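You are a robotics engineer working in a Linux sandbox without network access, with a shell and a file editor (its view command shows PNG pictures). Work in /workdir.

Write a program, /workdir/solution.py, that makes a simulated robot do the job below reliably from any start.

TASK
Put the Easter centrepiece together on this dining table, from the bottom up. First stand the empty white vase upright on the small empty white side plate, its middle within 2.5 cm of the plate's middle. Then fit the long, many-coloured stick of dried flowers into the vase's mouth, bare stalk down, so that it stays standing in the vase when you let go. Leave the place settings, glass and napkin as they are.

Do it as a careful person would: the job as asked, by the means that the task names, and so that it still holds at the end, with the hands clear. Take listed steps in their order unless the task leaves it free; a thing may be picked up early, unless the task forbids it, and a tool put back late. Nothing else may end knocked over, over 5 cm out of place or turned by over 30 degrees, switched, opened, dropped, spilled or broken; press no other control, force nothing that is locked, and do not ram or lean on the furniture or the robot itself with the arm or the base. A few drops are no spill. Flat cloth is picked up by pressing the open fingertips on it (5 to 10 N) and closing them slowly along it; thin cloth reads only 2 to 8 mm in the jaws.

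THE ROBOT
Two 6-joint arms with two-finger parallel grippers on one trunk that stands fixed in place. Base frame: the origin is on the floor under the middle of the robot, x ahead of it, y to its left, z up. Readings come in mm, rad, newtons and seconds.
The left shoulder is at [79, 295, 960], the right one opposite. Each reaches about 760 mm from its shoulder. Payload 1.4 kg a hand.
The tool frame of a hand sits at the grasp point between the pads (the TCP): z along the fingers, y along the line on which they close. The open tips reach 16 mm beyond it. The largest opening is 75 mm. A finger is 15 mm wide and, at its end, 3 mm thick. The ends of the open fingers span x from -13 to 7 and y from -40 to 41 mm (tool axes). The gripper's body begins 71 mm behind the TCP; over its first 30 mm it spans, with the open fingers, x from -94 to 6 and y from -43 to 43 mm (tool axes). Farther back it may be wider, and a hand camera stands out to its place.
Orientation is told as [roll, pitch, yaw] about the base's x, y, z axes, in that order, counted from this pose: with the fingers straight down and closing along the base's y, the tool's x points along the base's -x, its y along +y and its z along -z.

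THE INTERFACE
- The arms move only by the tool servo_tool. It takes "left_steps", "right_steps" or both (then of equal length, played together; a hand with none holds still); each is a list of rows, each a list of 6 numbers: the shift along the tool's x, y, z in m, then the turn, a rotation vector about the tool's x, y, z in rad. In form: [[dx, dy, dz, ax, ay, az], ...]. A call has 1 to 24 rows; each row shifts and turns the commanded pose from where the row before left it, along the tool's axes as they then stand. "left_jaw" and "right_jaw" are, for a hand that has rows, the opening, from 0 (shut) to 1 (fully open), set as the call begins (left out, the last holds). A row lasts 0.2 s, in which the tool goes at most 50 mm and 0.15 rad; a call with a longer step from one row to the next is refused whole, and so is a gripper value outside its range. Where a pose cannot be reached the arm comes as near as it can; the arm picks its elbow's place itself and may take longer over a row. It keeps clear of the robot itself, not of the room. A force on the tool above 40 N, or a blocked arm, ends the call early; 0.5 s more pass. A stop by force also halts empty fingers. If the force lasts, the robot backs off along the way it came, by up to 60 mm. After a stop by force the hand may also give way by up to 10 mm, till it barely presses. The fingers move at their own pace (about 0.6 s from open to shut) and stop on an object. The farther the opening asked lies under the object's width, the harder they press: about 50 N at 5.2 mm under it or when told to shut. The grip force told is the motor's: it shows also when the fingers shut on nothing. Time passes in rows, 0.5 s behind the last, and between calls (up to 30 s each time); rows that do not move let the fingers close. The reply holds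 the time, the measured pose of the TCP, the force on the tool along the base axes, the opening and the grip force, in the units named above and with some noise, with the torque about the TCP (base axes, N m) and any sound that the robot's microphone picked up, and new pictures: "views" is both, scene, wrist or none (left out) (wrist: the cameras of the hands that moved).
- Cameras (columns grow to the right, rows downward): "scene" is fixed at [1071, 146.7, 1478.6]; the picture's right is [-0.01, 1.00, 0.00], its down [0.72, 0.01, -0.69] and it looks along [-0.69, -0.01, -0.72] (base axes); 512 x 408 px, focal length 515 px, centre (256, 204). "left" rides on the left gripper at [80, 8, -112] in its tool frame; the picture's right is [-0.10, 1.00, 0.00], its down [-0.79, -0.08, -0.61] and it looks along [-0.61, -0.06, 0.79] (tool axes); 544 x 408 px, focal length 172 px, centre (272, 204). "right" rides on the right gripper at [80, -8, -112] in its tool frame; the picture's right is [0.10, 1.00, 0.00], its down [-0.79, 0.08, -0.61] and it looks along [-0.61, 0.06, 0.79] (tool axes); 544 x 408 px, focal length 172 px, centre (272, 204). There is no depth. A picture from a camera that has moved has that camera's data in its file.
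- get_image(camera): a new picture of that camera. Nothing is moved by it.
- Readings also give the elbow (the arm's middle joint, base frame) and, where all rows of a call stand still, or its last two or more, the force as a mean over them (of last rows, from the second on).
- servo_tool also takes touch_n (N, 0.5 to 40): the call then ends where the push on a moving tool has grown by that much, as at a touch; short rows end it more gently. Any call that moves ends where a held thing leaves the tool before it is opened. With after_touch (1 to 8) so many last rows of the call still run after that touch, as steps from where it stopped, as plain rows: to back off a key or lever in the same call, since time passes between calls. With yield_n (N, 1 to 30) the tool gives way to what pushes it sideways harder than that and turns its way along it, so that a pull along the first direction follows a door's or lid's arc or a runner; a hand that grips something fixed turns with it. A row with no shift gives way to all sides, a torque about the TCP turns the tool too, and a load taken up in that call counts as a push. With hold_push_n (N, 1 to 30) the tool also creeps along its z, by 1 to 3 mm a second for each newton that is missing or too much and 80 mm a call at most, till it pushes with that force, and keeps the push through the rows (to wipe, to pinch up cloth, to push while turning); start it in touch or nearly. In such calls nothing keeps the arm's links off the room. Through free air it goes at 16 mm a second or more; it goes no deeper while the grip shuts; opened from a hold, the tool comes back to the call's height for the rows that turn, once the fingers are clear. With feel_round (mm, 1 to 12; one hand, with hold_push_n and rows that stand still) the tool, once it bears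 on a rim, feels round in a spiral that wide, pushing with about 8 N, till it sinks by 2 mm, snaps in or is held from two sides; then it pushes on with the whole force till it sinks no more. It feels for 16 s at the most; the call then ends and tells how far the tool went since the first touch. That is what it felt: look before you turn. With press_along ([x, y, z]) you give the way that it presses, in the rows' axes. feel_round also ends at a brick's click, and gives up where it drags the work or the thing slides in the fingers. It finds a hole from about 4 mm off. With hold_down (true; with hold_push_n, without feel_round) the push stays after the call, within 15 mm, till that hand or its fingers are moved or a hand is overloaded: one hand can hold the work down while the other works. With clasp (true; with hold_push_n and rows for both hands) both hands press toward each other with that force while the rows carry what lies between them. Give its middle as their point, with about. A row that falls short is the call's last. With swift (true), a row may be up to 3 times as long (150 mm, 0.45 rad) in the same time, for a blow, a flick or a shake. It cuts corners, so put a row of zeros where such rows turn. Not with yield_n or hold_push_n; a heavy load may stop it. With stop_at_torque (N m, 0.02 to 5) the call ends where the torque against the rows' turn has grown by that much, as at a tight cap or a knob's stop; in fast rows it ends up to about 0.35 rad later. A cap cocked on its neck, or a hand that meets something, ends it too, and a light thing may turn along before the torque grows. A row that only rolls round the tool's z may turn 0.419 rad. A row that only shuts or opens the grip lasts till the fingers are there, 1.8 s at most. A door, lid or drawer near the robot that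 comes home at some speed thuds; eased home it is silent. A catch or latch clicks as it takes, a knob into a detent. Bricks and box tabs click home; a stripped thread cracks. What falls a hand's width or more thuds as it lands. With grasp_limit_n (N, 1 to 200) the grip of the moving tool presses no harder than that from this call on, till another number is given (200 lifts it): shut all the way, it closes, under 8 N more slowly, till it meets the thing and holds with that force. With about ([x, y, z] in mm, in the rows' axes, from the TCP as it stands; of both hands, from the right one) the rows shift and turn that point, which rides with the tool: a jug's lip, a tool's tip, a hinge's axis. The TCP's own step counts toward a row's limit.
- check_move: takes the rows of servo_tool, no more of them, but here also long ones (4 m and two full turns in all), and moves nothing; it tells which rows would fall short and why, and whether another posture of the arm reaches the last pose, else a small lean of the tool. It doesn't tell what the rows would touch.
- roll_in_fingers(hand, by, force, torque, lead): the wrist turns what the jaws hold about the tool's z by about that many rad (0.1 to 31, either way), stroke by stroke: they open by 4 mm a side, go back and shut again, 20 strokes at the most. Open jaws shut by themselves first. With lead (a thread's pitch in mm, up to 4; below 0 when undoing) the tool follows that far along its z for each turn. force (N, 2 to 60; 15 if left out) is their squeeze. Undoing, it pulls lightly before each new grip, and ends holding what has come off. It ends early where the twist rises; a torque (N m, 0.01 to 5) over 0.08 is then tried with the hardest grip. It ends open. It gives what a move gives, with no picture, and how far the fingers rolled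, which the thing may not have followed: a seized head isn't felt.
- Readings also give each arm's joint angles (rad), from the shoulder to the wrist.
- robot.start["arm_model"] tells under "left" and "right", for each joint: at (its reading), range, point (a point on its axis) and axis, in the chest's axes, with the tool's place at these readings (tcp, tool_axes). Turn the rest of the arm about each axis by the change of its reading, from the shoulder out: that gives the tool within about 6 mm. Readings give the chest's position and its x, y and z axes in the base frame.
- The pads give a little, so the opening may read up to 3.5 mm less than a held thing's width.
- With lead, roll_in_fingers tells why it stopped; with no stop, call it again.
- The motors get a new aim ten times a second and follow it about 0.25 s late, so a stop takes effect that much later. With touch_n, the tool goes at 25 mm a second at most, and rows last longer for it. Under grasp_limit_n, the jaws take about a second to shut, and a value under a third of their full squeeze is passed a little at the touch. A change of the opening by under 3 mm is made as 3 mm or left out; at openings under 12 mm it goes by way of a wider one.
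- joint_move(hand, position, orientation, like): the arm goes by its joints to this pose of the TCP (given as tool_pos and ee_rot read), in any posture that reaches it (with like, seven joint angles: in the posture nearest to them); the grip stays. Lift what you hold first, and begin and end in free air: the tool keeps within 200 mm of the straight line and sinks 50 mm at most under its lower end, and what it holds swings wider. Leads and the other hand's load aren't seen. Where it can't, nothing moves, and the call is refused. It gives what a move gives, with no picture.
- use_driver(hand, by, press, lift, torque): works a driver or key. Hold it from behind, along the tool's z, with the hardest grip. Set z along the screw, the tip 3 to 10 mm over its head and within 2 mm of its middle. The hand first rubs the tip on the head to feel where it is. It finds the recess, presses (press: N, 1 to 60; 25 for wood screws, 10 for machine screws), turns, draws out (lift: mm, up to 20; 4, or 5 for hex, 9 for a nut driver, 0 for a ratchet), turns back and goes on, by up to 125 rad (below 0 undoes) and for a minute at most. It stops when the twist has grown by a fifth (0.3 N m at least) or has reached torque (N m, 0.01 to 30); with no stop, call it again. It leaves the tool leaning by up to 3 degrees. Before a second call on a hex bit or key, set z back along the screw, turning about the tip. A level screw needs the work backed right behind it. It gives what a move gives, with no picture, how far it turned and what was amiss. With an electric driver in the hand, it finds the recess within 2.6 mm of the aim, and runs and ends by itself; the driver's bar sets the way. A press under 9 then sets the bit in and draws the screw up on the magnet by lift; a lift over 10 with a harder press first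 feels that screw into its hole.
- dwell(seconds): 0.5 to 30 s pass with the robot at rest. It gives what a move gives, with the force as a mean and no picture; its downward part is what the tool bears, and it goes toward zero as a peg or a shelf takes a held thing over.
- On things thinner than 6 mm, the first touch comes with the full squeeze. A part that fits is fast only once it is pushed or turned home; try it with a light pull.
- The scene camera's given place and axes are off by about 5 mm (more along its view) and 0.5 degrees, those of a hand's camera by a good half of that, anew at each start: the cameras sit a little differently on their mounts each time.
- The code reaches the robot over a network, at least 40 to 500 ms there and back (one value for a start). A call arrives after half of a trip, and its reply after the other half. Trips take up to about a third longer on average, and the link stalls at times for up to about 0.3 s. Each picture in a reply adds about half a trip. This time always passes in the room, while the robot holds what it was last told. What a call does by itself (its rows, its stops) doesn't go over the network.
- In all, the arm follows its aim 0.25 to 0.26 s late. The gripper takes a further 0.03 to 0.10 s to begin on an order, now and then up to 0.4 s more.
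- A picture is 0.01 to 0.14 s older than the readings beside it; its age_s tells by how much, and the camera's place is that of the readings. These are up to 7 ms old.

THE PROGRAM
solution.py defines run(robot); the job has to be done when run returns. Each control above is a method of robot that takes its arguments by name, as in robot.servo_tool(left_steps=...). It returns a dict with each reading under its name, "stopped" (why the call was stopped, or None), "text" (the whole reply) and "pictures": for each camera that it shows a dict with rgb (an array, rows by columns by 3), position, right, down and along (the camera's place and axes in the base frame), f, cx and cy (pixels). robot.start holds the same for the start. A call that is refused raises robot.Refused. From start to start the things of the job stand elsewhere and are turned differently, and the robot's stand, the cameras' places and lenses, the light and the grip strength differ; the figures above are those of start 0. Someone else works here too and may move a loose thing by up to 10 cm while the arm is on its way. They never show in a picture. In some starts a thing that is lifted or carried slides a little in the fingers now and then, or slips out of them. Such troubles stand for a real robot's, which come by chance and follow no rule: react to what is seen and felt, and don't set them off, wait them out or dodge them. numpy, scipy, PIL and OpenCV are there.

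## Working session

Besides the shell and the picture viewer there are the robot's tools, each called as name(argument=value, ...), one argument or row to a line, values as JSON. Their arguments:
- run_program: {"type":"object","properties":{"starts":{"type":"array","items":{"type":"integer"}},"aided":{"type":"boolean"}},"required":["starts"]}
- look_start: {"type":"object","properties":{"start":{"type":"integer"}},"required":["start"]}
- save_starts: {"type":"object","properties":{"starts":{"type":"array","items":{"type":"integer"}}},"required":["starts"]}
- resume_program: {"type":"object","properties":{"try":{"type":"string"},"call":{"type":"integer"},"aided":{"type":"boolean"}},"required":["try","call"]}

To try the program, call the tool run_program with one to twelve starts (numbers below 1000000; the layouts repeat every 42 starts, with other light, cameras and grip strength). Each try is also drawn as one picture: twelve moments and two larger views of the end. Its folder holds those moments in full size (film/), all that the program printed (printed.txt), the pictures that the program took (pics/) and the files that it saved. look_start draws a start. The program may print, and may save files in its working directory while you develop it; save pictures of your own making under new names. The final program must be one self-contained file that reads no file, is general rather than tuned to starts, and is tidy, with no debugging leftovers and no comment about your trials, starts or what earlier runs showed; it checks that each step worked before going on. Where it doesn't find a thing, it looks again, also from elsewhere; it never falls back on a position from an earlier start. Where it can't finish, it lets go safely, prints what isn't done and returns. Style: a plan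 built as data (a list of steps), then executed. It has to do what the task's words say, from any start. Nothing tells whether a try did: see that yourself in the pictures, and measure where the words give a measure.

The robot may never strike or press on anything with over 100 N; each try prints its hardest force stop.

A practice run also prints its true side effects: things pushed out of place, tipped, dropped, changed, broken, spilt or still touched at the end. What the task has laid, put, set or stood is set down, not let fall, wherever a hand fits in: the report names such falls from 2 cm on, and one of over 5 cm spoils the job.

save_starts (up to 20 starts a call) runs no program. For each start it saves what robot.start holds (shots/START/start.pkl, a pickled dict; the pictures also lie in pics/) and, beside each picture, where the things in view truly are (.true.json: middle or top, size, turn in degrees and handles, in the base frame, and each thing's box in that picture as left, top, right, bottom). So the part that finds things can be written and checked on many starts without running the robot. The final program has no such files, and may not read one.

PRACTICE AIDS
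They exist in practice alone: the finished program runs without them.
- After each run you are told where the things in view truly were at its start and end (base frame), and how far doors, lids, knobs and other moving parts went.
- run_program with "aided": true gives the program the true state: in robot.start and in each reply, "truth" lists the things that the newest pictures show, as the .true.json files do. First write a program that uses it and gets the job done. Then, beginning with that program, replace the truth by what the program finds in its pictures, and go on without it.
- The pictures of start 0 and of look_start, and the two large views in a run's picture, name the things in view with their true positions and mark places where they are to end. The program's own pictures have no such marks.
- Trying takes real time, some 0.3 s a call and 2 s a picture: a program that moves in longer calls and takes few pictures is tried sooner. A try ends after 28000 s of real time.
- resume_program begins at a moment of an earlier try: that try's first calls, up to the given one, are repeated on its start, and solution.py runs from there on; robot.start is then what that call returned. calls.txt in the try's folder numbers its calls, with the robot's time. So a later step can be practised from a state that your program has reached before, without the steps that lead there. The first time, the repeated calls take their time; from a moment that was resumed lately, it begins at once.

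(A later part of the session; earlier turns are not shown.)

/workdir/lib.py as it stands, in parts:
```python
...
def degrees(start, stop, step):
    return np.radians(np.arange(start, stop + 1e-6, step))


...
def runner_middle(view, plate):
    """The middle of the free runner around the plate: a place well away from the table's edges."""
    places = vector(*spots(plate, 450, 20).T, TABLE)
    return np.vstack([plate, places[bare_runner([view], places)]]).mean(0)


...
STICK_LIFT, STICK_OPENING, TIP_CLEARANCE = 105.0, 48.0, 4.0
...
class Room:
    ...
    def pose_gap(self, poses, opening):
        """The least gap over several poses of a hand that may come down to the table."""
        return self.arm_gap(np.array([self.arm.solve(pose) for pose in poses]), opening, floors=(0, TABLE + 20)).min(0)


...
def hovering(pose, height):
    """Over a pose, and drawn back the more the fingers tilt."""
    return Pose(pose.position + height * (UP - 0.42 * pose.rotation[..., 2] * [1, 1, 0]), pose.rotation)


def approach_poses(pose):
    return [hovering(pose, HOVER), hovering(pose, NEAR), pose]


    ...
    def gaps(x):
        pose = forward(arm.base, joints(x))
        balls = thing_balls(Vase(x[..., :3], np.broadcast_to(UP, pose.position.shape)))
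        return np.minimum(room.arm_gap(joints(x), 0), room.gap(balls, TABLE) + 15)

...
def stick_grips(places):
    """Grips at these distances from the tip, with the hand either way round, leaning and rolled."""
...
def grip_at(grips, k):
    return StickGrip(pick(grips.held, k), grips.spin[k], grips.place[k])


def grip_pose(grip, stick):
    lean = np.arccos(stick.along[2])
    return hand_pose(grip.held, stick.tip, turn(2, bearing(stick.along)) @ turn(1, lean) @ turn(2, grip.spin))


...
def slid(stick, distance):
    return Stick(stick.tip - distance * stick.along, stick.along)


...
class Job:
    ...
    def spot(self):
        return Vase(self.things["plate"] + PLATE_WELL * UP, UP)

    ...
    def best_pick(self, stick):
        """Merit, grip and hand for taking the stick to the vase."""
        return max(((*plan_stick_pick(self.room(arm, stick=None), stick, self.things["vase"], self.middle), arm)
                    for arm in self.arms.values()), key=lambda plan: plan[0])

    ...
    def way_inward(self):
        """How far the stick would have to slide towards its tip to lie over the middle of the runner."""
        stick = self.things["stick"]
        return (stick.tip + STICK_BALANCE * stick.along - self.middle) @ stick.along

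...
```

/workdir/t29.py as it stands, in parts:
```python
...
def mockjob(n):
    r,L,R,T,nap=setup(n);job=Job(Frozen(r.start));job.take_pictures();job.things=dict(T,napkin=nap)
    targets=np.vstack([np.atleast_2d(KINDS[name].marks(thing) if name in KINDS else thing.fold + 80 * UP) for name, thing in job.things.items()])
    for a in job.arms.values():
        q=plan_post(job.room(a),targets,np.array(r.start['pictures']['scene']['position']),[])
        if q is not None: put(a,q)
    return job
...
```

```bash
cd /workdir && cat dev.py; cat t36.py; cat sm.sh; cat final.py; cat build.sh; ls; ls runs | tail -30
```

```text
"""dev wrapper: logs against truth when aided"""
import sys,pickle,time;sys.path.insert(0,'/workdir')
import lib
from lib import *
from devvis import things_of
LOG=[];f0=lambda v:np.round(np.asarray(v,float)).astype(int).tolist()
out=open('dev.txt','w')
def say(*a):
    print(*a,file=out);out.flush()
class Spy:
    def __init__(s,r): s.r=r;s.start=r.start;s.Refused=r.Refused;s.n=0;s.last=r.start
    def servo_tool(s,**k):
        rep=s.r.servo_tool(**k);s.n+=1;s.last=rep
        LOG.append((s.n,{a:b for a,b in k.items()},{a:b for a,b in rep.items() if a not in('pictures',)}))
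        return rep
def hook(name,after):
    f=getattr(Job,name)
    def g(job,*a,**k):
        t0=time.process_time();r=f(job,*a,**k);after(job,name,time.process_time()-t0);return r
    g.__name__=name;setattr(Job,name,g)
    for goal in PLAN:
        goal.steps[:]=[g if s is f else s for s in goal.steps]
def tr(job): return job.robot.last.get('truth') or []
def one(job,n):
    l=[t for t in tr(job) if t['name']==n and 'centre' in t];return l[0] if l else None
def centre(n,t): return t.foot+60*t.axis if n=='vase' else t.tip+179*t.along if n=='stick' else t+8*UP
NAMES={'vase':'vase','plate':'side plate','stick':'dried flower palm'}
def head(job): return f"#{job.robot.n} t={job.robot.last['clock']:.0f}"
def looked(job,name,dt):
    o=[]
    for n in sorted(job.seen):
        t=one(job,NAMES[n]);c=centre(n,job.things[n]);o.append(f"{n} {max(job.ratings[n]):.2f} {f0(c)}"+(f" err {f0(c-t['centre'])}" if t else '')+(f" tilt {np.degrees(np.arccos(job.things[n].axis[2])):.0f}/{t and t['tilt']}" if n=='vase' and c[2]>821 else ''))
    say(head(job),f'look {dt:.1f}s',' | '.join(o),'MISSING '+str({k:[round(x,2) for x in v] for k,v in job.ratings.items() if k not in job.seen}) if set(job.ratings)-job.seen else '')
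    say('      ',[(a,b,round(float(np.linalg.norm(c)),1)) for a,b,c in getattr(job.rig,'last',[])],'L',np.round(np.degrees(job.rig.errors_of('left')[:6]),1).tolist(),f0(job.rig.errors_of('left')[6:9]))
def heldf(job,name,dt):
    n=job.holding;th=carried(job.arm.pose,job.held);t=one(job,NAMES[n]);c=centre(n,th)
    say('       HELD',*locate_held.last,('depth %.0f'%(120+job.held[0]@job.held[1]) if n=='vase' else 's %.0f'%-(job.held[0]@job.held[1])),'w',job.arm.read('width'),'tilt %.0f'%np.degrees(np.arccos(th[1][2])),f0(c),(f"err {f0(c-t['centre'])} {t.get('tilt')} {t.get('foot_top_z')}" if t else ''))
def stepped(job,name,dt):
    a=job.arm
    say(head(job),name,f'{dt:.1f}s',*((a.side,'tcp',f0(a.pose.position),'miss',f0(a.miss()),'q',np.round(a.joints,2).tolist(),'w',a.read('width'),'g',a.read('finger_force'),'F',a.read('contact_force')) if a else ()))
    if name=='straddle': say('       hold',f0(job.held[0]),np.round(job.held[1],2).tolist(),'tilt %.0f'%np.degrees(np.arccos(-a.pose.rotation[2,2])))
def surveyed(job,name,dt):
    t=one(job,'folded daffodil napkin');b,r,o=getattr(locate_napkin,'last',(np.zeros(3),0,[]));say(head(job),'survey',f0(b[:2]),f0(np.degrees(b[2])),round(r,2),np.round(o,2),t and t['centre'],[f0(a.pose.position) for a in job.arms.values()])
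import copy
LOOKS=[]
_look=Job.look
def look(job):
    before=dict(n=job.robot.n+1,errors=job.rig.errors.copy(),cov=job.rig.covariance.copy(),things=dict(job.things),seen=set(job.seen),holding=job.holding,held=job.held,side=job.arm and job.arm.side,calibrated=set(job.calibrated))
    _look(job)
    rep=job.robot.last
    before.update(reply={k:v for k,v in rep.items() if k!='pictures'},shots={c:{k:(cv2.imencode('.png',np.asarray(v))[1] if k=='rgb' else v) for k,v in sh.items()} for c,sh in rep['pictures'].items()},errors2=job.rig.errors.copy(),things2=dict(job.things))
    LOOKS.append(before)
Job.look=look
hook('look',looked);hook('check_hold',heldf);hook('survey',surveyed)
for n in ('straddle','close_on','release','back_out','lift_vase','carry_vase','lift_stick','raise_stick_over_vase'): hook(n,stepped)
_init=Setback.__init__
def init(s,*a): _init(s,*a);say('   SETBACK',*a)
Setback.__init__=init
def run(robot):
    try: lib.run(Spy(robot))
    finally: pickle.dump(LOG,open('log.pkl','wb'));pickle.dump(LOOKS,open('looks.pkl','wb'))
from t29 import *
import lib
_pg=Room.pose_gap
Room.pose_gap=lambda s,P,o:_pg(s,P,o)
def gs(g): return f's {g.place} along {np.round(g.held.along,2).tolist()} spin {np.degrees(g.spin):.0f}'
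for n in map(int,sys.argv[1:]):
    job=mockjob(n);job.things['vase']=job.spot();job.middle=runner_middle([v for v in job.views if v.camera=='scene'][0],job.things['plate']);o=[]
    lib.bare_runner0=getattr(lib,'bare_runner0',lib.bare_runner)
    st=job.things['stick'];lib.bare_runner=lambda views,p:(p-st.tip)@st.along<280
    t0=time.time();dr=job.best_drags();o.append(f'{time.time()-t0:.1f}s')
    for g,D,a in dr:
        o.append(f'| drag {D:.0f} {a.side[0]} gap {min(job.room(a,stick=None).pose_gap(approach_poses(grip_pose(g,slid(job.things["stick"],d))),STICK_OPENING) for d in np.linspace(0,D,8)):.0f} {gs(g)}');job.things['stick']=slid(job.things['stick'],D)
    lib.bare_runner=lib.bare_runner0
    m,g,a=job.best_pick(job.things['stick'])
    if g:
        P=grip_pose(g,job.things['stick']);put(a,a.solve(P));a.aim=a.read_joints()
        L=plan_stick_lift(job.room(a,stick=None),g.held,job.way_inward())
        q=a.solve(L[-1]);mi,az,tw=plan_insertion(job.room(a,stick=None),g.held,job.things['vase'],q,job.middle)
        o.append(f'| pick {a.side[0]} {m:.0f} {gs(g)} inward {job.way_inward():.0f} lift {[int(-(p.position-P.position)@st.along) for p in L]} az {np.degrees(az):.0f} q {q} -> {a.solve(insertion_poses(g.held,job.things["vase"],az,tw)[0])}')
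    print(n,*o,flush=True)
#!/bin/sh
# short view of a run's log
for r in "$@"; do echo "=== $r"; grep -v "^       \[" runs/$r/dev.txt | sed -e 's/ look [0-9.]*s/ L/' -e 's/ [0-9.]*s left/ l/' -e 's/ [0-9.]*s right/ R/' -e 's/, /,/g' | cut -c1-230; done
import re,glob
parts=[open(f).read().strip('\n') for f in sorted(glob.glob('/workdir/src/[a-z]_*.py'))]
s='\n\n\n'.join(parts)+'\n'
s=''.join(l for l in s.splitlines(True) if not re.match(r'\s*(self\.ratings|self\.last|locate_napkin\.last|locate_held\.last) = ',l))
open('/workdir/solution.py','w').write(s)
print(len(s.splitlines()),'lines; longest',max(map(len,s.splitlines())))
#!/bin/sh
cd /workdir; cat src/[a-z]_*.py > lib.py
__pycache__
build.sh
collect.py
core.py
cyc.py
dent.py
dent2.py
dent3.py
dev.py
devlib.py
devvis.py
final.py
gl.py
good_v1.py
kin.py
lib.py
lk.py
m.png
mock.py
mont.py
pics
pv.py
replay.py
runs
ser.py
ser2.py
ser3.py
shots
show.py
sm.sh
solution.py
src
start0
t1.py
t10.py
t11.py
t12.py
t13.py
t14.py
t15.py
t16.py
t17.py
t18.py
t19.py
t2.py
t20.py
t21.py
t22.py
t23.py
t24.py
t25.py
t26.py
t27.py
t28.py
t29.py
t3.py
t30.py
t31.py
t32.py
t33.py
t34.py
t35.py
t36.py
t37.py
t38.py
t39.py
t4.py
t40.py
t41.py
t42.py
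t43.py
t44.py
t45.py
t46.py
t47.py
t48.py
t49.py
t5.py
t6.py
t7.py
t8.py
t9.py
track.py
v
v2.py
v3.py
046_start119
046_start120
047_start119
048_start119
049_start119
050_start119
051_start119
052_start119
053_start119
054_start119
055_start119
056_start101
057_start119
058_start101
059_start119
060_start101
061_start119
062_start101
063_start119
064_start101
065_start119
066_start101
067_start101
068_start101
069_start119
070_start101
071_start119
072_start101
073_start119
074_start101
```

```bash
cd /workdir && cat t29.py && (python3 t36.py $(seq 0 20) > /tmp/a.txt & python3 t36.py $(seq 21 41) > /tmp/b.txt; wait); cat /tmp/a.txt /tmp/b.txt | sed -e 's/ az .*//' -e 's/, /,/g' | cut -c1-330
```

```text
import sys,time
from lk import *
def mockjob(n):
    r,L,R,T,nap=setup(n);job=Job(Frozen(r.start));job.take_pictures();job.things=dict(T,napkin=nap)
    targets=np.vstack([np.atleast_2d(KINDS[name].marks(thing) if name in KINDS else thing.fold + 80 * UP) for name, thing in job.things.items()])
    for a in job.arms.values():
        q=plan_post(job.room(a),targets,np.array(r.start['pictures']['scene']['position']),[])
        if q is not None: put(a,q)
    return job
if __name__=='__main__':
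  for n in map(int,sys.argv[1:]):
    job=mockjob(n);o=[]
    for a in job.arms.values():
        m,held,yaw=plan_pinch(job.room(a,vase=None),job.things['vase'],job.spot())
        if np.isfinite(m): o.append(f'vase {a.side} {m:.0f} side {-np.sign(held.foot[1]):.0f} tilt {np.degrees(np.arccos(-held.axis[2])):.0f} yaw {np.degrees(yaw):.0f}')
    m,g,a=job.best_pick(job.things['stick'])
    if np.isfinite(m): o.append(f'stick {a.side} {m:.0f} s {g.place} along {np.round(g.held.along,2).tolist()} spin {np.degrees(g.spin):.0f}')
    else:
        st=job.things['stick'];t0=time.time();m,g,D,a=job.best_drag();o.append(f'drag {time.time()-t0:.0f}s {m:.0f} {D} '+(f'{a.side} s {g.place} along {np.round(g.held.along,2).tolist()} spin {np.degrees(g.spin):.0f}' if g else ''))
        for D in (40,80,120,160,200):
            m,g,a=job.best_pick(slid(st,D));o.append(f'\n  {D}: {m:.0f} '+(f'{a.side} s {g.place} along {np.round(g.held.along,2).tolist()} spin {np.degrees(g.spin):.0f}' if np.isfinite(m) else ''))
        for a in job.arms.values():
            m,g,D=plan_stick_drag(job.room(a,stick=None),st,120);o.append(f'\n drag {a.side} {m:.0f} {D} '+(f's {g.place} along {np.round(g.held.along,2).tolist()} spin {np.degrees(g.spin):.0f}' if np.isfinite(m) else ''))
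    print(n,*o,flush=True)
0 0.9s | drag 135 l gap 19 s 124 along [0.94,0.0,0.34] spin 200 | drag 75 l gap 46 s 124 along [0.94,0.0,-0.34] spin 180 | pick l 72 s 205 along [-0.98,0.0,-0.17] spin 0 inward -7 lift [-7,-7,-7,-7]
1 1.1s | drag 90 l gap 19 s 124 along [0.94,0.0,0.34] spin 200 | drag 120 l gap 21 s 140 along [1.0,0.0,-0.0] spin 200 | pick l 73 s 205 along [-0.98,0.0,-0.17] spin 0 inward 18 lift [17,17,17,17]
2 1.1s | drag 90 l gap 19 s 124 along [0.94,0.0,0.34] spin 200 | drag 90 l gap 35 s 124 along [1.0,0.0,-0.0] spin 200 | drag 30 l gap 46 s 124 along [0.87,0.0,-0.5] spin 180 | pick l 58 s 205 along [0.98,0.0,-0.17] spin 190 inward -4 lift [-4,-4,-4,-4]
3 1.3s | drag 45 l gap 19 s 124 along [0.94,0.0,0.34] spin 200 | drag 45 l gap 25 s 124 along [0.98,0.0,0.17] spin 200 | drag 45 l gap 35 s 124 along [1.0,0.0,-0.0] spin 200 | drag 75 l gap 31 s 140 along [0.98,0.0,-0.17] spin 200 | pick l 60 s 205 along [-0.98,0.0,-0.17] spin 0 inward 1 lift [1,1,1,-7]
4 0.9s | drag 90 l gap 19 s 124 along [0.94,0.0,0.34] spin 200 | drag 120 l gap 21 s 140 along [1.0,0.0,-0.0] spin 200 | pick l 72 s 205 along [-0.98,0.0,-0.17] spin 0 inward -27 lift [-26,-26,-26,-26]
5 1.0s | drag 90 l gap 19 s 124 along [0.94,0.0,0.34] spin 200 | drag 90 l gap 35 s 124 along [1.0,0.0,-0.0] spin 200 | drag 30 l gap 46 s 124 along [0.87,0.0,-0.5] spin 180 | pick l 58 s 205 along [0.98,0.0,-0.17] spin 190 inward 5 lift [5,5,5,5]
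6 1.0s | drag 90 l gap 4 s 124 along [0.98,0.0,-0.17] spin 180 | drag 45 l gap 16 s 124 along [0.94,0.0,-0.34] spin 180 | drag 75 l gap 22 s 140 along [0.87,0.0,-0.5] spin 180 | pick l 78 s 205 along [0.94,0.0,-0.34] spin 180 inward 32 lift [19,11,2,-15]
7 0.9s | drag 90 l gap 19 s 124 along [0.94,0.0,0.34] spin 200 | drag 120 l gap 21 s 140 along [1.0,0.0,-0.0] spin 200 | pick l 72 s 205 along [-0.98,0.0,-0.17] spin 0 inward -29 lift [-26,-29,-29,-29]
8 0.9s | drag 90 l gap 19 s 124 along [0.94,0.0,0.34] spin 200 | drag 120 l gap 21 s 140 along [1.0,0.0,-0.0] spin 200 | pick l 72 s 205 along [-0.98,0.0,-0.17] spin 0 inward 3 lift [3,3,3,3]
9 1.2s | pick l 22 s 289 along [-0.94,0.0,-0.34] spin 10 inward 226 lift [26,47,57,57]
10 1.1s | drag 45 l gap 19 s 124 along [0.94,0.0,0.34] spin 200 | drag 45 l gap 25 s 124 along [0.98,0.0,0.17] spin 200 | drag 45 l gap 35 s 124 along [1.0,0.0,-0.0] spin 200 | drag 75 l gap 31 s 140 along [0.98,0.0,-0.17] spin 200 | pick l 60 s 205 along [-0.98,0.0,-0.17] spin 0 inward -4 lift [-4,-4,-4,-7]
11 1.1s | pick l 22 s 289 along [-0.94,0.0,-0.34] spin 10 inward 199 lift [26,47,57,57]
12 1.0s | drag 90 l gap 19 s 124 along [0.94,0.0,0.34] spin 200 | drag 120 l gap 21 s 140 along [1.0,0.0,-0.0] spin 200 | pick l 72 s 205 along [-0.98,0.0,-0.17] spin 0 inward 4 lift [3,3,3,3]
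13 0.9s | drag 90 l gap 19 s 124 along [0.94,0.0,0.34] spin 200 | drag 120 l gap 21 s 140 along [1.0,0.0,-0.0] spin 200 | pick l 72 s 205 along [-0.98,0.0,-0.17] spin 0 inward -27 lift [-26,-27,-27,-27]
14 0.9s | drag 90 l gap 19 s 124 along [0.94,0.0,0.34] spin 200 | drag 120 l gap 21 s 140 along [1.0,0.0,-0.0] spin 200 | pick l 72 s 205 along [-0.98,0.0,-0.17] spin 0 inward -22 lift [-21,-21,-21,-21]
15 1.1s | drag 90 l gap 19 s 124 along [0.94,0.0,0.34] spin 200 | drag 120 l gap 21 s 140 along [1.0,0.0,-0.0] spin 200 | pick l 72 s 205 along [-0.98,0.0,-0.17] spin 0 inward 9 lift [9,9,9,9]
16 0.9s | drag 90 l gap 19 s 124 along [0.94,0.0,0.34] spin 200 | drag 120 l gap 21 s 140 along [1.0,0.0,-0.0] spin 200 | pick l 72 s 205 along [-0.98,0.0,-0.17] spin 0 inward -6 lift [-5,-5,-5,-5]
17 1.0s | drag 90 l gap 19 s 124 along [0.94,0.0,0.34] spin 200 | drag 120 l gap 21 s 140 along [1.0,0.0,-0.0] spin 200 | pick l 72 s 205 along [-0.98,0.0,-0.17] spin 0 inward 20 lift [19,19,19,19]
18 0.9s | drag 135 l gap 19 s 124 along [0.94,0.0,0.34] spin 200 | drag 75 l gap 46 s 124 along [0.94,0.0,-0.34] spin 180 | pick l 72 s 205 along [-0.98,0.0,-0.17] spin 0 inward -8 lift [-7,-7,-7,-7]
19 1.0s | drag 90 l gap 19 s 124 along [0.94,0.0,0.34] spin 200 | drag 90 l gap 35 s 124 along [1.0,0.0,-0.0] spin 200 | pick l 49 s 205 along [0.98,0.0,-0.17] spin 180 inward 5 lift [4,4,4,4]
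20 0.9s | drag 90 l gap 19 s 124 along [0.94,0.0,0.34] spin 200 | drag 120 l gap 21 s 140 along [1.0,0.0,-0.0] spin 200 | pick l 72 s 205 along [-0.98,0.0,-0.17] spin 0 inward 6 lift [5,5,5,5]
21 1.0s | drag 90 l gap 19 s 124 along [0.94,0.0,0.34] spin 200 | drag 120 l gap 21 s 140 along [1.0,0.0,-0.0] spin 200 | pick l 72 s 205 along [-0.98,0.0,-0.17] spin 0 inward 1 lift [1,1,1,1]
22 0.9s | drag 135 l gap 19 s 124 along [0.94,0.0,0.34] spin 200 | drag 75 l gap 46 s 124 along [0.94,0.0,-0.34] spin 180 | pick l 73 s 205 along [-0.98,0.0,-0.17] spin 0 inward -21 lift [-21,-21,-21,-21]
23 0.9s | drag 135 l gap 19 s 124 along [0.94,0.0,0.34] spin 200 | drag 75 l gap 46 s 124 along [0.94,0.0,-0.34] spin 180 | pick l 72 s 205 along [-0.98,0.0,-0.17] spin 0 inward 4 lift [4,4,4,4]
24 1.0s | drag 135 l gap 19 s 124 along [0.94,0.0,0.34] spin 200 | drag 75 l gap 46 s 124 along [0.94,0.0,-0.34] spin 180 | pick l 73 s 205 along [-0.98,0.0,-0.17] spin 0 inward -4 lift [-3,-3,-3,-3]
25 1.0s | drag 90 l gap 19 s 124 along [0.94,0.0,0.34] spin 200 | drag 120 l gap 21 s 140 along [1.0,0.0,-0.0] spin 200 | pick l 72 s 205 along [-0.98,0.0,-0.17] spin 0 inward -9 lift [-8,-8,-8,-8]
26 1.0s | drag 90 l gap 19 s 124 along [0.94,0.0,0.34] spin 200 | drag 90 l gap 35 s 124 along [1.0,0.0,-0.0] spin 200 | pick l 48 s 205 along [0.98,0.0,-0.17] spin 180 inward 2 lift [2,2,2,2]
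27 0.9s | drag 90 l gap 19 s 124 along [0.94,0.0,0.34] spin 200 | drag 120 l gap 21 s 140 along [1.0,0.0,-0.0] spin 200 | pick l 72 s 205 along [-0.98,0.0,-0.17] spin 0 inward 2 lift [1,1,1,1]
28 0.9s | drag 135 l gap 19 s 124 along [0.94,0.0,0.34] spin 200 | drag 75 l gap 46 s 124 along [0.94,0.0,-0.34] spin 180 | pick l 72 s 205 along [-0.98,0.0,-0.17] spin 0 inward -10 lift [-10,-10,-10,-10]
29 0.9s | drag 135 l gap 19 s 124 along [0.94,0.0,0.34] spin 200 | drag 75 l gap 46 s 124 along [0.94,0.0,-0.34] spin 180 | pick l 73 s 205 along [-0.98,0.0,-0.17] spin 0 inward 16 lift [16,16,16,16]
30 1.1s | pick l 22 s 289 along [-0.94,0.0,-0.34] spin 10 inward 201 lift [26,47,57,57]
31 0.9s | drag 90 l gap 19 s 124 along [0.94,0.0,0.34] spin 200 | drag 120 l gap 21 s 140 along [1.0,0.0,-0.0] spin 200 | pick l 72 s 205 along [-0.98,0.0,-0.17] spin 0 inward 8 lift [8,8,8,8]
32 1.1s | drag 90 l gap 19 s 124 along [0.94,0.0,0.34] spin 200 | drag 90 l gap 35 s 124 along [1.0,0.0,-0.0] spin 200 | drag 60 l gap 53 s 140 along [0.94,0.0,-0.34] spin 190 | pick l 58 s 205 along [0.98,0.0,-0.17] spin 190 inward -11 lift [-10,-10,-10,-10]
33 1.1s | drag 90 l gap 19 s 124 along [0.94,0.0,0.34] spin 200 | drag 120 l gap 21 s 140 along [1.0,0.0,-0.0] spin 200 | pick l 72 s 205 along [-0.98,0.0,-0.17] spin 0 inward 17 lift [17,17,17,17]
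34 0.9s | drag 135 l gap 19 s 124 along [0.94,0.0,0.34] spin 200 | drag 75 l gap 46 s 124 along [0.94,0.0,-0.34] spin 180 | pick l 72 s 205 along [-0.98,0.0,-0.17] spin 0 inward 2 lift [2,2,2,2]
35 0.9s | drag 135 l gap 19 s 124 along [0.94,0.0,0.34] spin 200 | drag 75 l gap 46 s 124 along [0.94,0.0,-0.34] spin 180 | pick l 72 s 205 along [-0.98,0.0,-0.17] spin 0 inward 2 lift [2,2,2,2]
36 1.1s | pick l 22 s 289 along [-0.94,0.0,-0.34] spin 10 inward 216 lift [26,47,57,57]
37 0.9s | drag 135 l gap 19 s 124 along [0.94,0.0,0.34] spin 200 | drag 75 l gap 46 s 124 along [0.94,0.0,-0.34] spin 180 | pick l 72 s 205 along [-0.98,0.0,-0.17] spin 0 inward -16 lift [-15,-15,-15,-15]
38 1.1s | drag 90 l gap 19 s 124 along [0.94,0.0,0.34] spin 200 | drag 120 l gap 21 s 140 along [1.0,0.0,-0.0] spin 200 | pick l 72 s 205 along [-0.98,0.0,-0.17] spin 0 inward 12 lift [12,12,12,12]
39 1.2s | drag 45 l gap 19 s 124 along [0.94,0.0,0.34] spin 200 | drag 45 l gap 25 s 124 along [0.98,0.0,0.17] spin 200 | drag 45 l gap 35 s 124 along [1.0,0.0,-0.0] spin 200 | drag 75 l gap 31 s 140 along [0.98,0.0,-0.17] spin 200 | pick l 60 s 205 along [-0.98,0.0,-0.17] spin 0 inward -47 lift [-26,-47,-47,-7]
40 1.1s | pick l 22 s 289 along [-0.94,0.0,-0.34] spin 10 inward 199 lift [26,47,57,57]
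41 1.1s | pick l 22 s 289 along [-0.94,0.0,-0.34] spin 10 inward 191 lift [26,47,57,57]
```

View /workdir/start0/pics/000_scene.png

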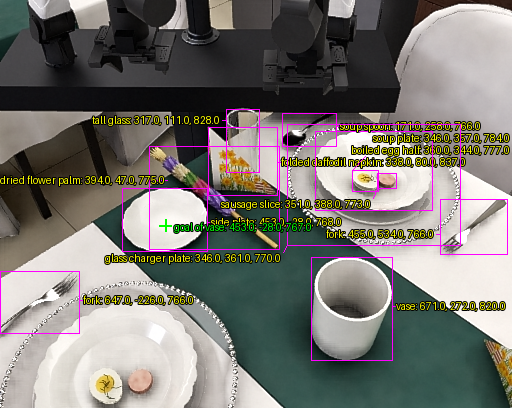

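```bash
cd /workdir && cat > t50.py <<'EOF'
from t29 import *
import lib
def gs(g): return f's{g.place} ln{np.degrees(np.arcsin(-g.held.along[2])):.0f} sp{np.degrees(g.spin):.0f}'
for n in map(int,sys.argv[1:]):
    job=mockjob(n);v0=job.things['vase'];job.things['vase']=job.spot();job.middle=runner_middle([v for v in job.views if v.camera=='scene'][0],job.things['plate'])
    st=job.things['stick'];print(n,'tip',np.round(st.tip),'along',np.round(st.along,2),'plate',np.round(job.things['plate']),'inward %.0f'%job.way_inward())
    for d in range(0,241,30):
        m,g,a=job.best_pick(slid(st,d))
        o=f'   {d} pick {m:.0f} '
        if g:
            P=grip_pose(g,slid(st,d));o+=f'{a.side[0]} {gs(g)} gap {job.room(a,stick=None).pose_gap([*approach_poses(P),hovering(P,STICK_LIFT)],STICK_OPENING):.0f}'
        for a in job.arms.values():
            room=job.room(a,stick=None)
            for s in (124,140,160):
                grips,aw=stick_grips([s]);gaps=room.pose_gap(approach_poses(grip_pose(grips,slid(st,d))),STICK_OPENING);k=gaps.argmax()
                if gaps[k]>0: o+=f' | {a.side[0]} {gs(grip_at(grips,k))} {gaps[k]:.0f}'
        print(o)
EOF
python3 t50.py 0 1 2 3 6 19
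```

```text
0 tip [521. 174. 775.] along [-0.71 -0.71  0.  ] plate [453. -28. 760.] inward 203
   0 pick 29 l s289 ln20 sp0 gap 22 | l s124 ln-20 sp200 19 | l s140 ln-20 sp200 9 | r s124 ln20 sp180 2
   30 pick -inf  | l s124 ln-10 sp180 22 | l s140 ln-20 sp190 22 | l s160 ln-20 sp200 15 | r s124 ln30 sp180 13 | r s140 ln20 sp180 11
   60 pick -inf  | l s124 ln-10 sp180 39 | l s140 ln-10 sp180 34 | l s160 ln-20 sp180 22 | r s124 ln30 sp170 13 | r s140 ln30 sp170 15 | r s160 ln20 sp180 14
   90 pick -inf  | l s124 ln0 sp180 47 | l s140 ln-10 sp180 38 | l s160 ln-10 sp180 39 | r s140 ln30 sp170 10 | r s160 ln30 sp170 15
   120 pick -inf  | l s124 ln10 sp180 52 | l s140 ln0 sp180 52 | l s160 ln0 sp180 42
   150 pick 30 l s205 ln0 sp180 gap 32 | l s124 ln10 sp180 55 | l s140 ln10 sp180 55 | l s160 ln0 sp190 51
   180 pick 49 l s205 ln10 sp180 gap 36 | l s124 ln20 sp180 55 | l s140 ln20 sp180 55 | l s160 ln10 sp180 55
   210 pick 72 l s205 ln10 sp0 gap 36 | l s124 ln10 sp190 54 | l s140 ln20 sp180 55 | l s160 ln20 sp180 55
   240 pick 56 l s205 ln20 sp180 gap 55 | l s124 ln20 sp190 53 | l s140 ln20 sp190 53 | l s160 ln20 sp180 55
1 tip [556. 139. 775.] along [-0.71 -0.71  0.  ] plate [488. -64. 760.] inward 228
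   0 pick 29 l s289 ln20 sp0 gap 22 | l s124 ln-20 sp200 19 | l s140 ln-20 sp200 9 | r s124 ln20 sp180 2
   30 pick 9 l s289 ln20 sp20 gap 18 | l s124 ln-20 sp190 22 | l s140 ln-20 sp190 22 | l s160 ln-20 sp200 16 | r s124 ln30 sp180 13 | r s140 ln20 sp180 11
   60 pick -inf  | l s124 ln-10 sp190 38 | l s140 ln-10 sp190 26 | l s160 ln-20 sp190 22 | r s124 ln30 sp170 14 | r s140 ln30 sp170 16 | r s160 ln20 sp180 14
   90 pick -inf  | l s124 ln0 sp190 38 | l s140 ln-10 sp190 38 | l s160 ln-10 sp190 33 | r s140 ln30 sp170 11 | r s160 ln30 sp170 15
   120 pick -inf  | l s124 ln0 sp200 47 | l s140 ln0 sp190 51 | l s160 ln-10 sp200 34
   150 pick 41 l s182 ln0 sp0 gap 22 | l s124 ln10 sp190 54 | l s140 ln10 sp190 52 | l s160 ln0 sp200 47
   180 pick 61 l s205 ln0 sp0 gap 28 | l s124 ln20 sp190 53 | l s140 ln20 sp190 53 | l s160 ln10 sp190 54
   210 pick 73 l s205 ln10 sp0 gap 36 | l s124 ln20 sp190 52 | l s140 ln20 sp190 53 | l s160 ln20 sp190 53
   240 pick 74 l s205 ln10 sp0 gap 39 | l s124 ln20 sp200 49 | l s140 ln10 sp200 50 | l s160 ln20 sp190 53
2 tip [556. 209. 775.] along [-0.71 -0.71  0.  ] plate [488.   7. 760.] inward 206
   0 pick 29 l s289 ln20 sp0 gap 22 | l s124 ln-20 sp200 19 | l s140 ln-20 sp200 9
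   30 pick 8 l s289 ln20 sp20 gap 18 | l s124 ln-10 sp180 22 | l s140 ln-20 sp190 22 | l s160 ln-20 sp200 15 | r s124 ln30 sp180 7 | r s140 ln30 sp180 3
   60 pick -inf  | l s124 ln-10 sp190 38 | l s140 ln-10 sp190 26 | l s160 ln-20 sp190 22 | r s160 ln30 sp180 9
   90 pick -inf  | l s124 ln0 sp190 38 | l s140 ln-10 sp190 38 | l s160 ln-10 sp190 33
   120 pick -inf  | l s124 ln0 sp190 51 | l s140 ln0 sp190 51 | l s160 ln-10 sp190 38
   150 pick 26 l s205 ln0 sp180 gap 32 | l s124 ln20 sp180 55 | l s140 ln10 sp190 52 | l s160 ln0 sp190 51
   180 pick 49 l s205 ln10 sp180 gap 36 | l s124 ln20 sp190 53 | l s140 ln10 sp190 54 | l s160 ln10 sp190 54
   210 pick 58 l s205 ln10 sp190 gap 48 | l s124 ln20 sp190 53 | l s140 ln20 sp190 53 | l s160 ln20 sp190 53
   240 pick 58 l s205 ln10 sp190 gap 54 | l s124 ln20 sp200 49 | l s140 ln20 sp190 53 | l s160 ln20 sp190 53
3 tip [591. 174. 775.] along [-0.71 -0.71  0.  ] plate [523. -28. 760.] inward 211
   0 pick 29 l s289 ln20 sp0 gap 22 | l s124 ln-20 sp200 19 | l s140 ln-20 sp200 9
   30 pick 8 l s289 ln20 sp20 gap 18 | l s124 ln-20 sp200 19 | l s140 ln-20 sp200 19 | l s160 ln-20 sp200 15 | r s140 ln30 sp180 3
   60 pick -inf  | l s124 ln-10 sp200 34 | l s140 ln-10 sp200 25 | l s160 ln-20 sp200 19 | r s160 ln30 sp180 9
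   90 pick -inf  | l s124 ln0 sp200 35 | l s140 ln-10 sp200 34 | l s160 ln-10 sp200 32
   120 pick -inf  | l s124 ln0 sp200 47 | l s140 ln0 sp200 46 | l s160 ln-10 sp200 34
   150 pick -inf  | l s124 ln10 sp200 50 | l s140 ln0 sp200 45 | l s160 ln0 sp200 47
   180 pick 51 l s182 ln10 sp0 gap 30 | l s124 ln10 sp200 50 | l s140 ln10 sp200 50 | l s160 ln10 sp200 50
   210 pick 60 l s205 ln10 sp0 gap 24 | l s124 ln20 sp200 49 | l s140 ln20 sp200 49 | l s160 ln10 sp200 50
   240 pick 36 l s182 ln30 sp190 gap 49 | l s124 ln30 sp200 46 | l s140 ln20 sp200 49 | l s160 ln20 sp200 49
6 tip [541.  55. 775.] along [-1. -0.  0.] plate [350. -40. 760.] inward 242
   0 pick -inf  | l s124 ln0 sp170 12 | l s140 ln0 sp170 1 | r s124 ln0 sp170 12 | r s140 ln-10 sp160 2
   30 pick -inf  | l s124 ln-10 sp200 16 | l s140 ln10 sp180 14 | l s160 ln0 sp170 8 | r s124 ln20 sp180 14 | r s140 ln20 sp180 11 | r s160 ln0 sp170 8
   60 pick -inf  | l s124 ln30 sp170 13 | l s140 ln30 sp170 15 | l s160 ln20 sp180 14 | r s124 ln30 sp170 13 | r s140 ln30 sp170 15 | r s160 ln20 sp180 14
   90 pick -inf  | l s124 ln10 sp180 20 | l s140 ln10 sp180 21 | l s160 ln30 sp170 15 | r s124 ln20 sp170 14 | r s140 ln30 sp170 10 | r s160 ln30 sp170 15
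   120 pick -inf  | l s124 ln20 sp180 37 | l s140 ln10 sp190 28 | l s160 ln10 sp180 26 | r s124 ln30 sp170 17 | r s140 ln20 sp170 19 | r s160 ln20 sp170 12
   150 pick -inf  | l s124 ln20 sp190 45 | l s140 ln20 sp180 38 | l s160 ln20 sp180 34 | r s124 ln30 sp170 33 | r s140 ln30 sp170 24 | r s160 ln30 sp180 20
   180 pick 58 l s205 ln20 sp180 gap 23 | l s124 ln30 sp190 49 | l s140 ln20 sp200 49 | l s160 ln20 sp190 40 | r s124 ln30 sp160 36 | r s140 ln30 sp160 30 | r s160 ln30 sp170 30
   210 pick 78 l s205 ln20 sp180 gap 42 | l s124 ln30 sp200 46 | l s140 ln30 sp190 49 | l s160 ln20 sp200 49 | r s160 ln30 sp160 38
   240 pick 79 l s205 ln30 sp180 gap 46 | l s124 ln30 sp200 8 | l s140 ln30 sp200 46 | l s160 ln30 sp190 49
19 tip [556. 209. 775.] along [-0.71 -0.71  0.  ] plate [488.   7. 760.] inward 185
   0 pick 29 l s289 ln20 sp0 gap 22 | l s124 ln-20 sp200 19 | l s140 ln-20 sp200 9
   30 pick 8 l s289 ln20 sp20 gap 18 | l s124 ln-10 sp180 22 | l s140 ln-20 sp190 22 | l s160 ln-20 sp200 15 | r s124 ln30 sp180 7 | r s140 ln30 sp180 3
   60 pick -inf  | l s124 ln-10 sp190 38 | l s140 ln-10 sp190 26 | l s160 ln-20 sp190 22 | r s160 ln30 sp180 9
   90 pick -inf  | l s124 ln0 sp190 38 | l s140 ln-10 sp190 38 | l s160 ln-10 sp190 33
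   120 pick -inf  | l s124 ln0 sp190 51 | l s140 ln0 sp190 51 | l s160 ln-10 sp190 38
   150 pick 26 l s205 ln0 sp180 gap 32 | l s124 ln20 sp180 55 | l s140 ln10 sp190 52 | l s160 ln0 sp190 51
   180 pick 49 l s205 ln10 sp180 gap 36 | l s124 ln20 sp190 53 | l s140 ln10 sp190 54 | l s160 ln10 sp190 54
   210 pick 58 l s205 ln10 sp190 gap 48 | l s124 ln20 sp190 53 | l s140 ln20 sp190 53 | l s160 ln20 sp190 53
   240 pick 58 l s205 ln10 sp190 gap 54 | l s124 ln20 sp200 49 | l s140 ln20 sp190 53 | l s160 ln20 sp190 53
```

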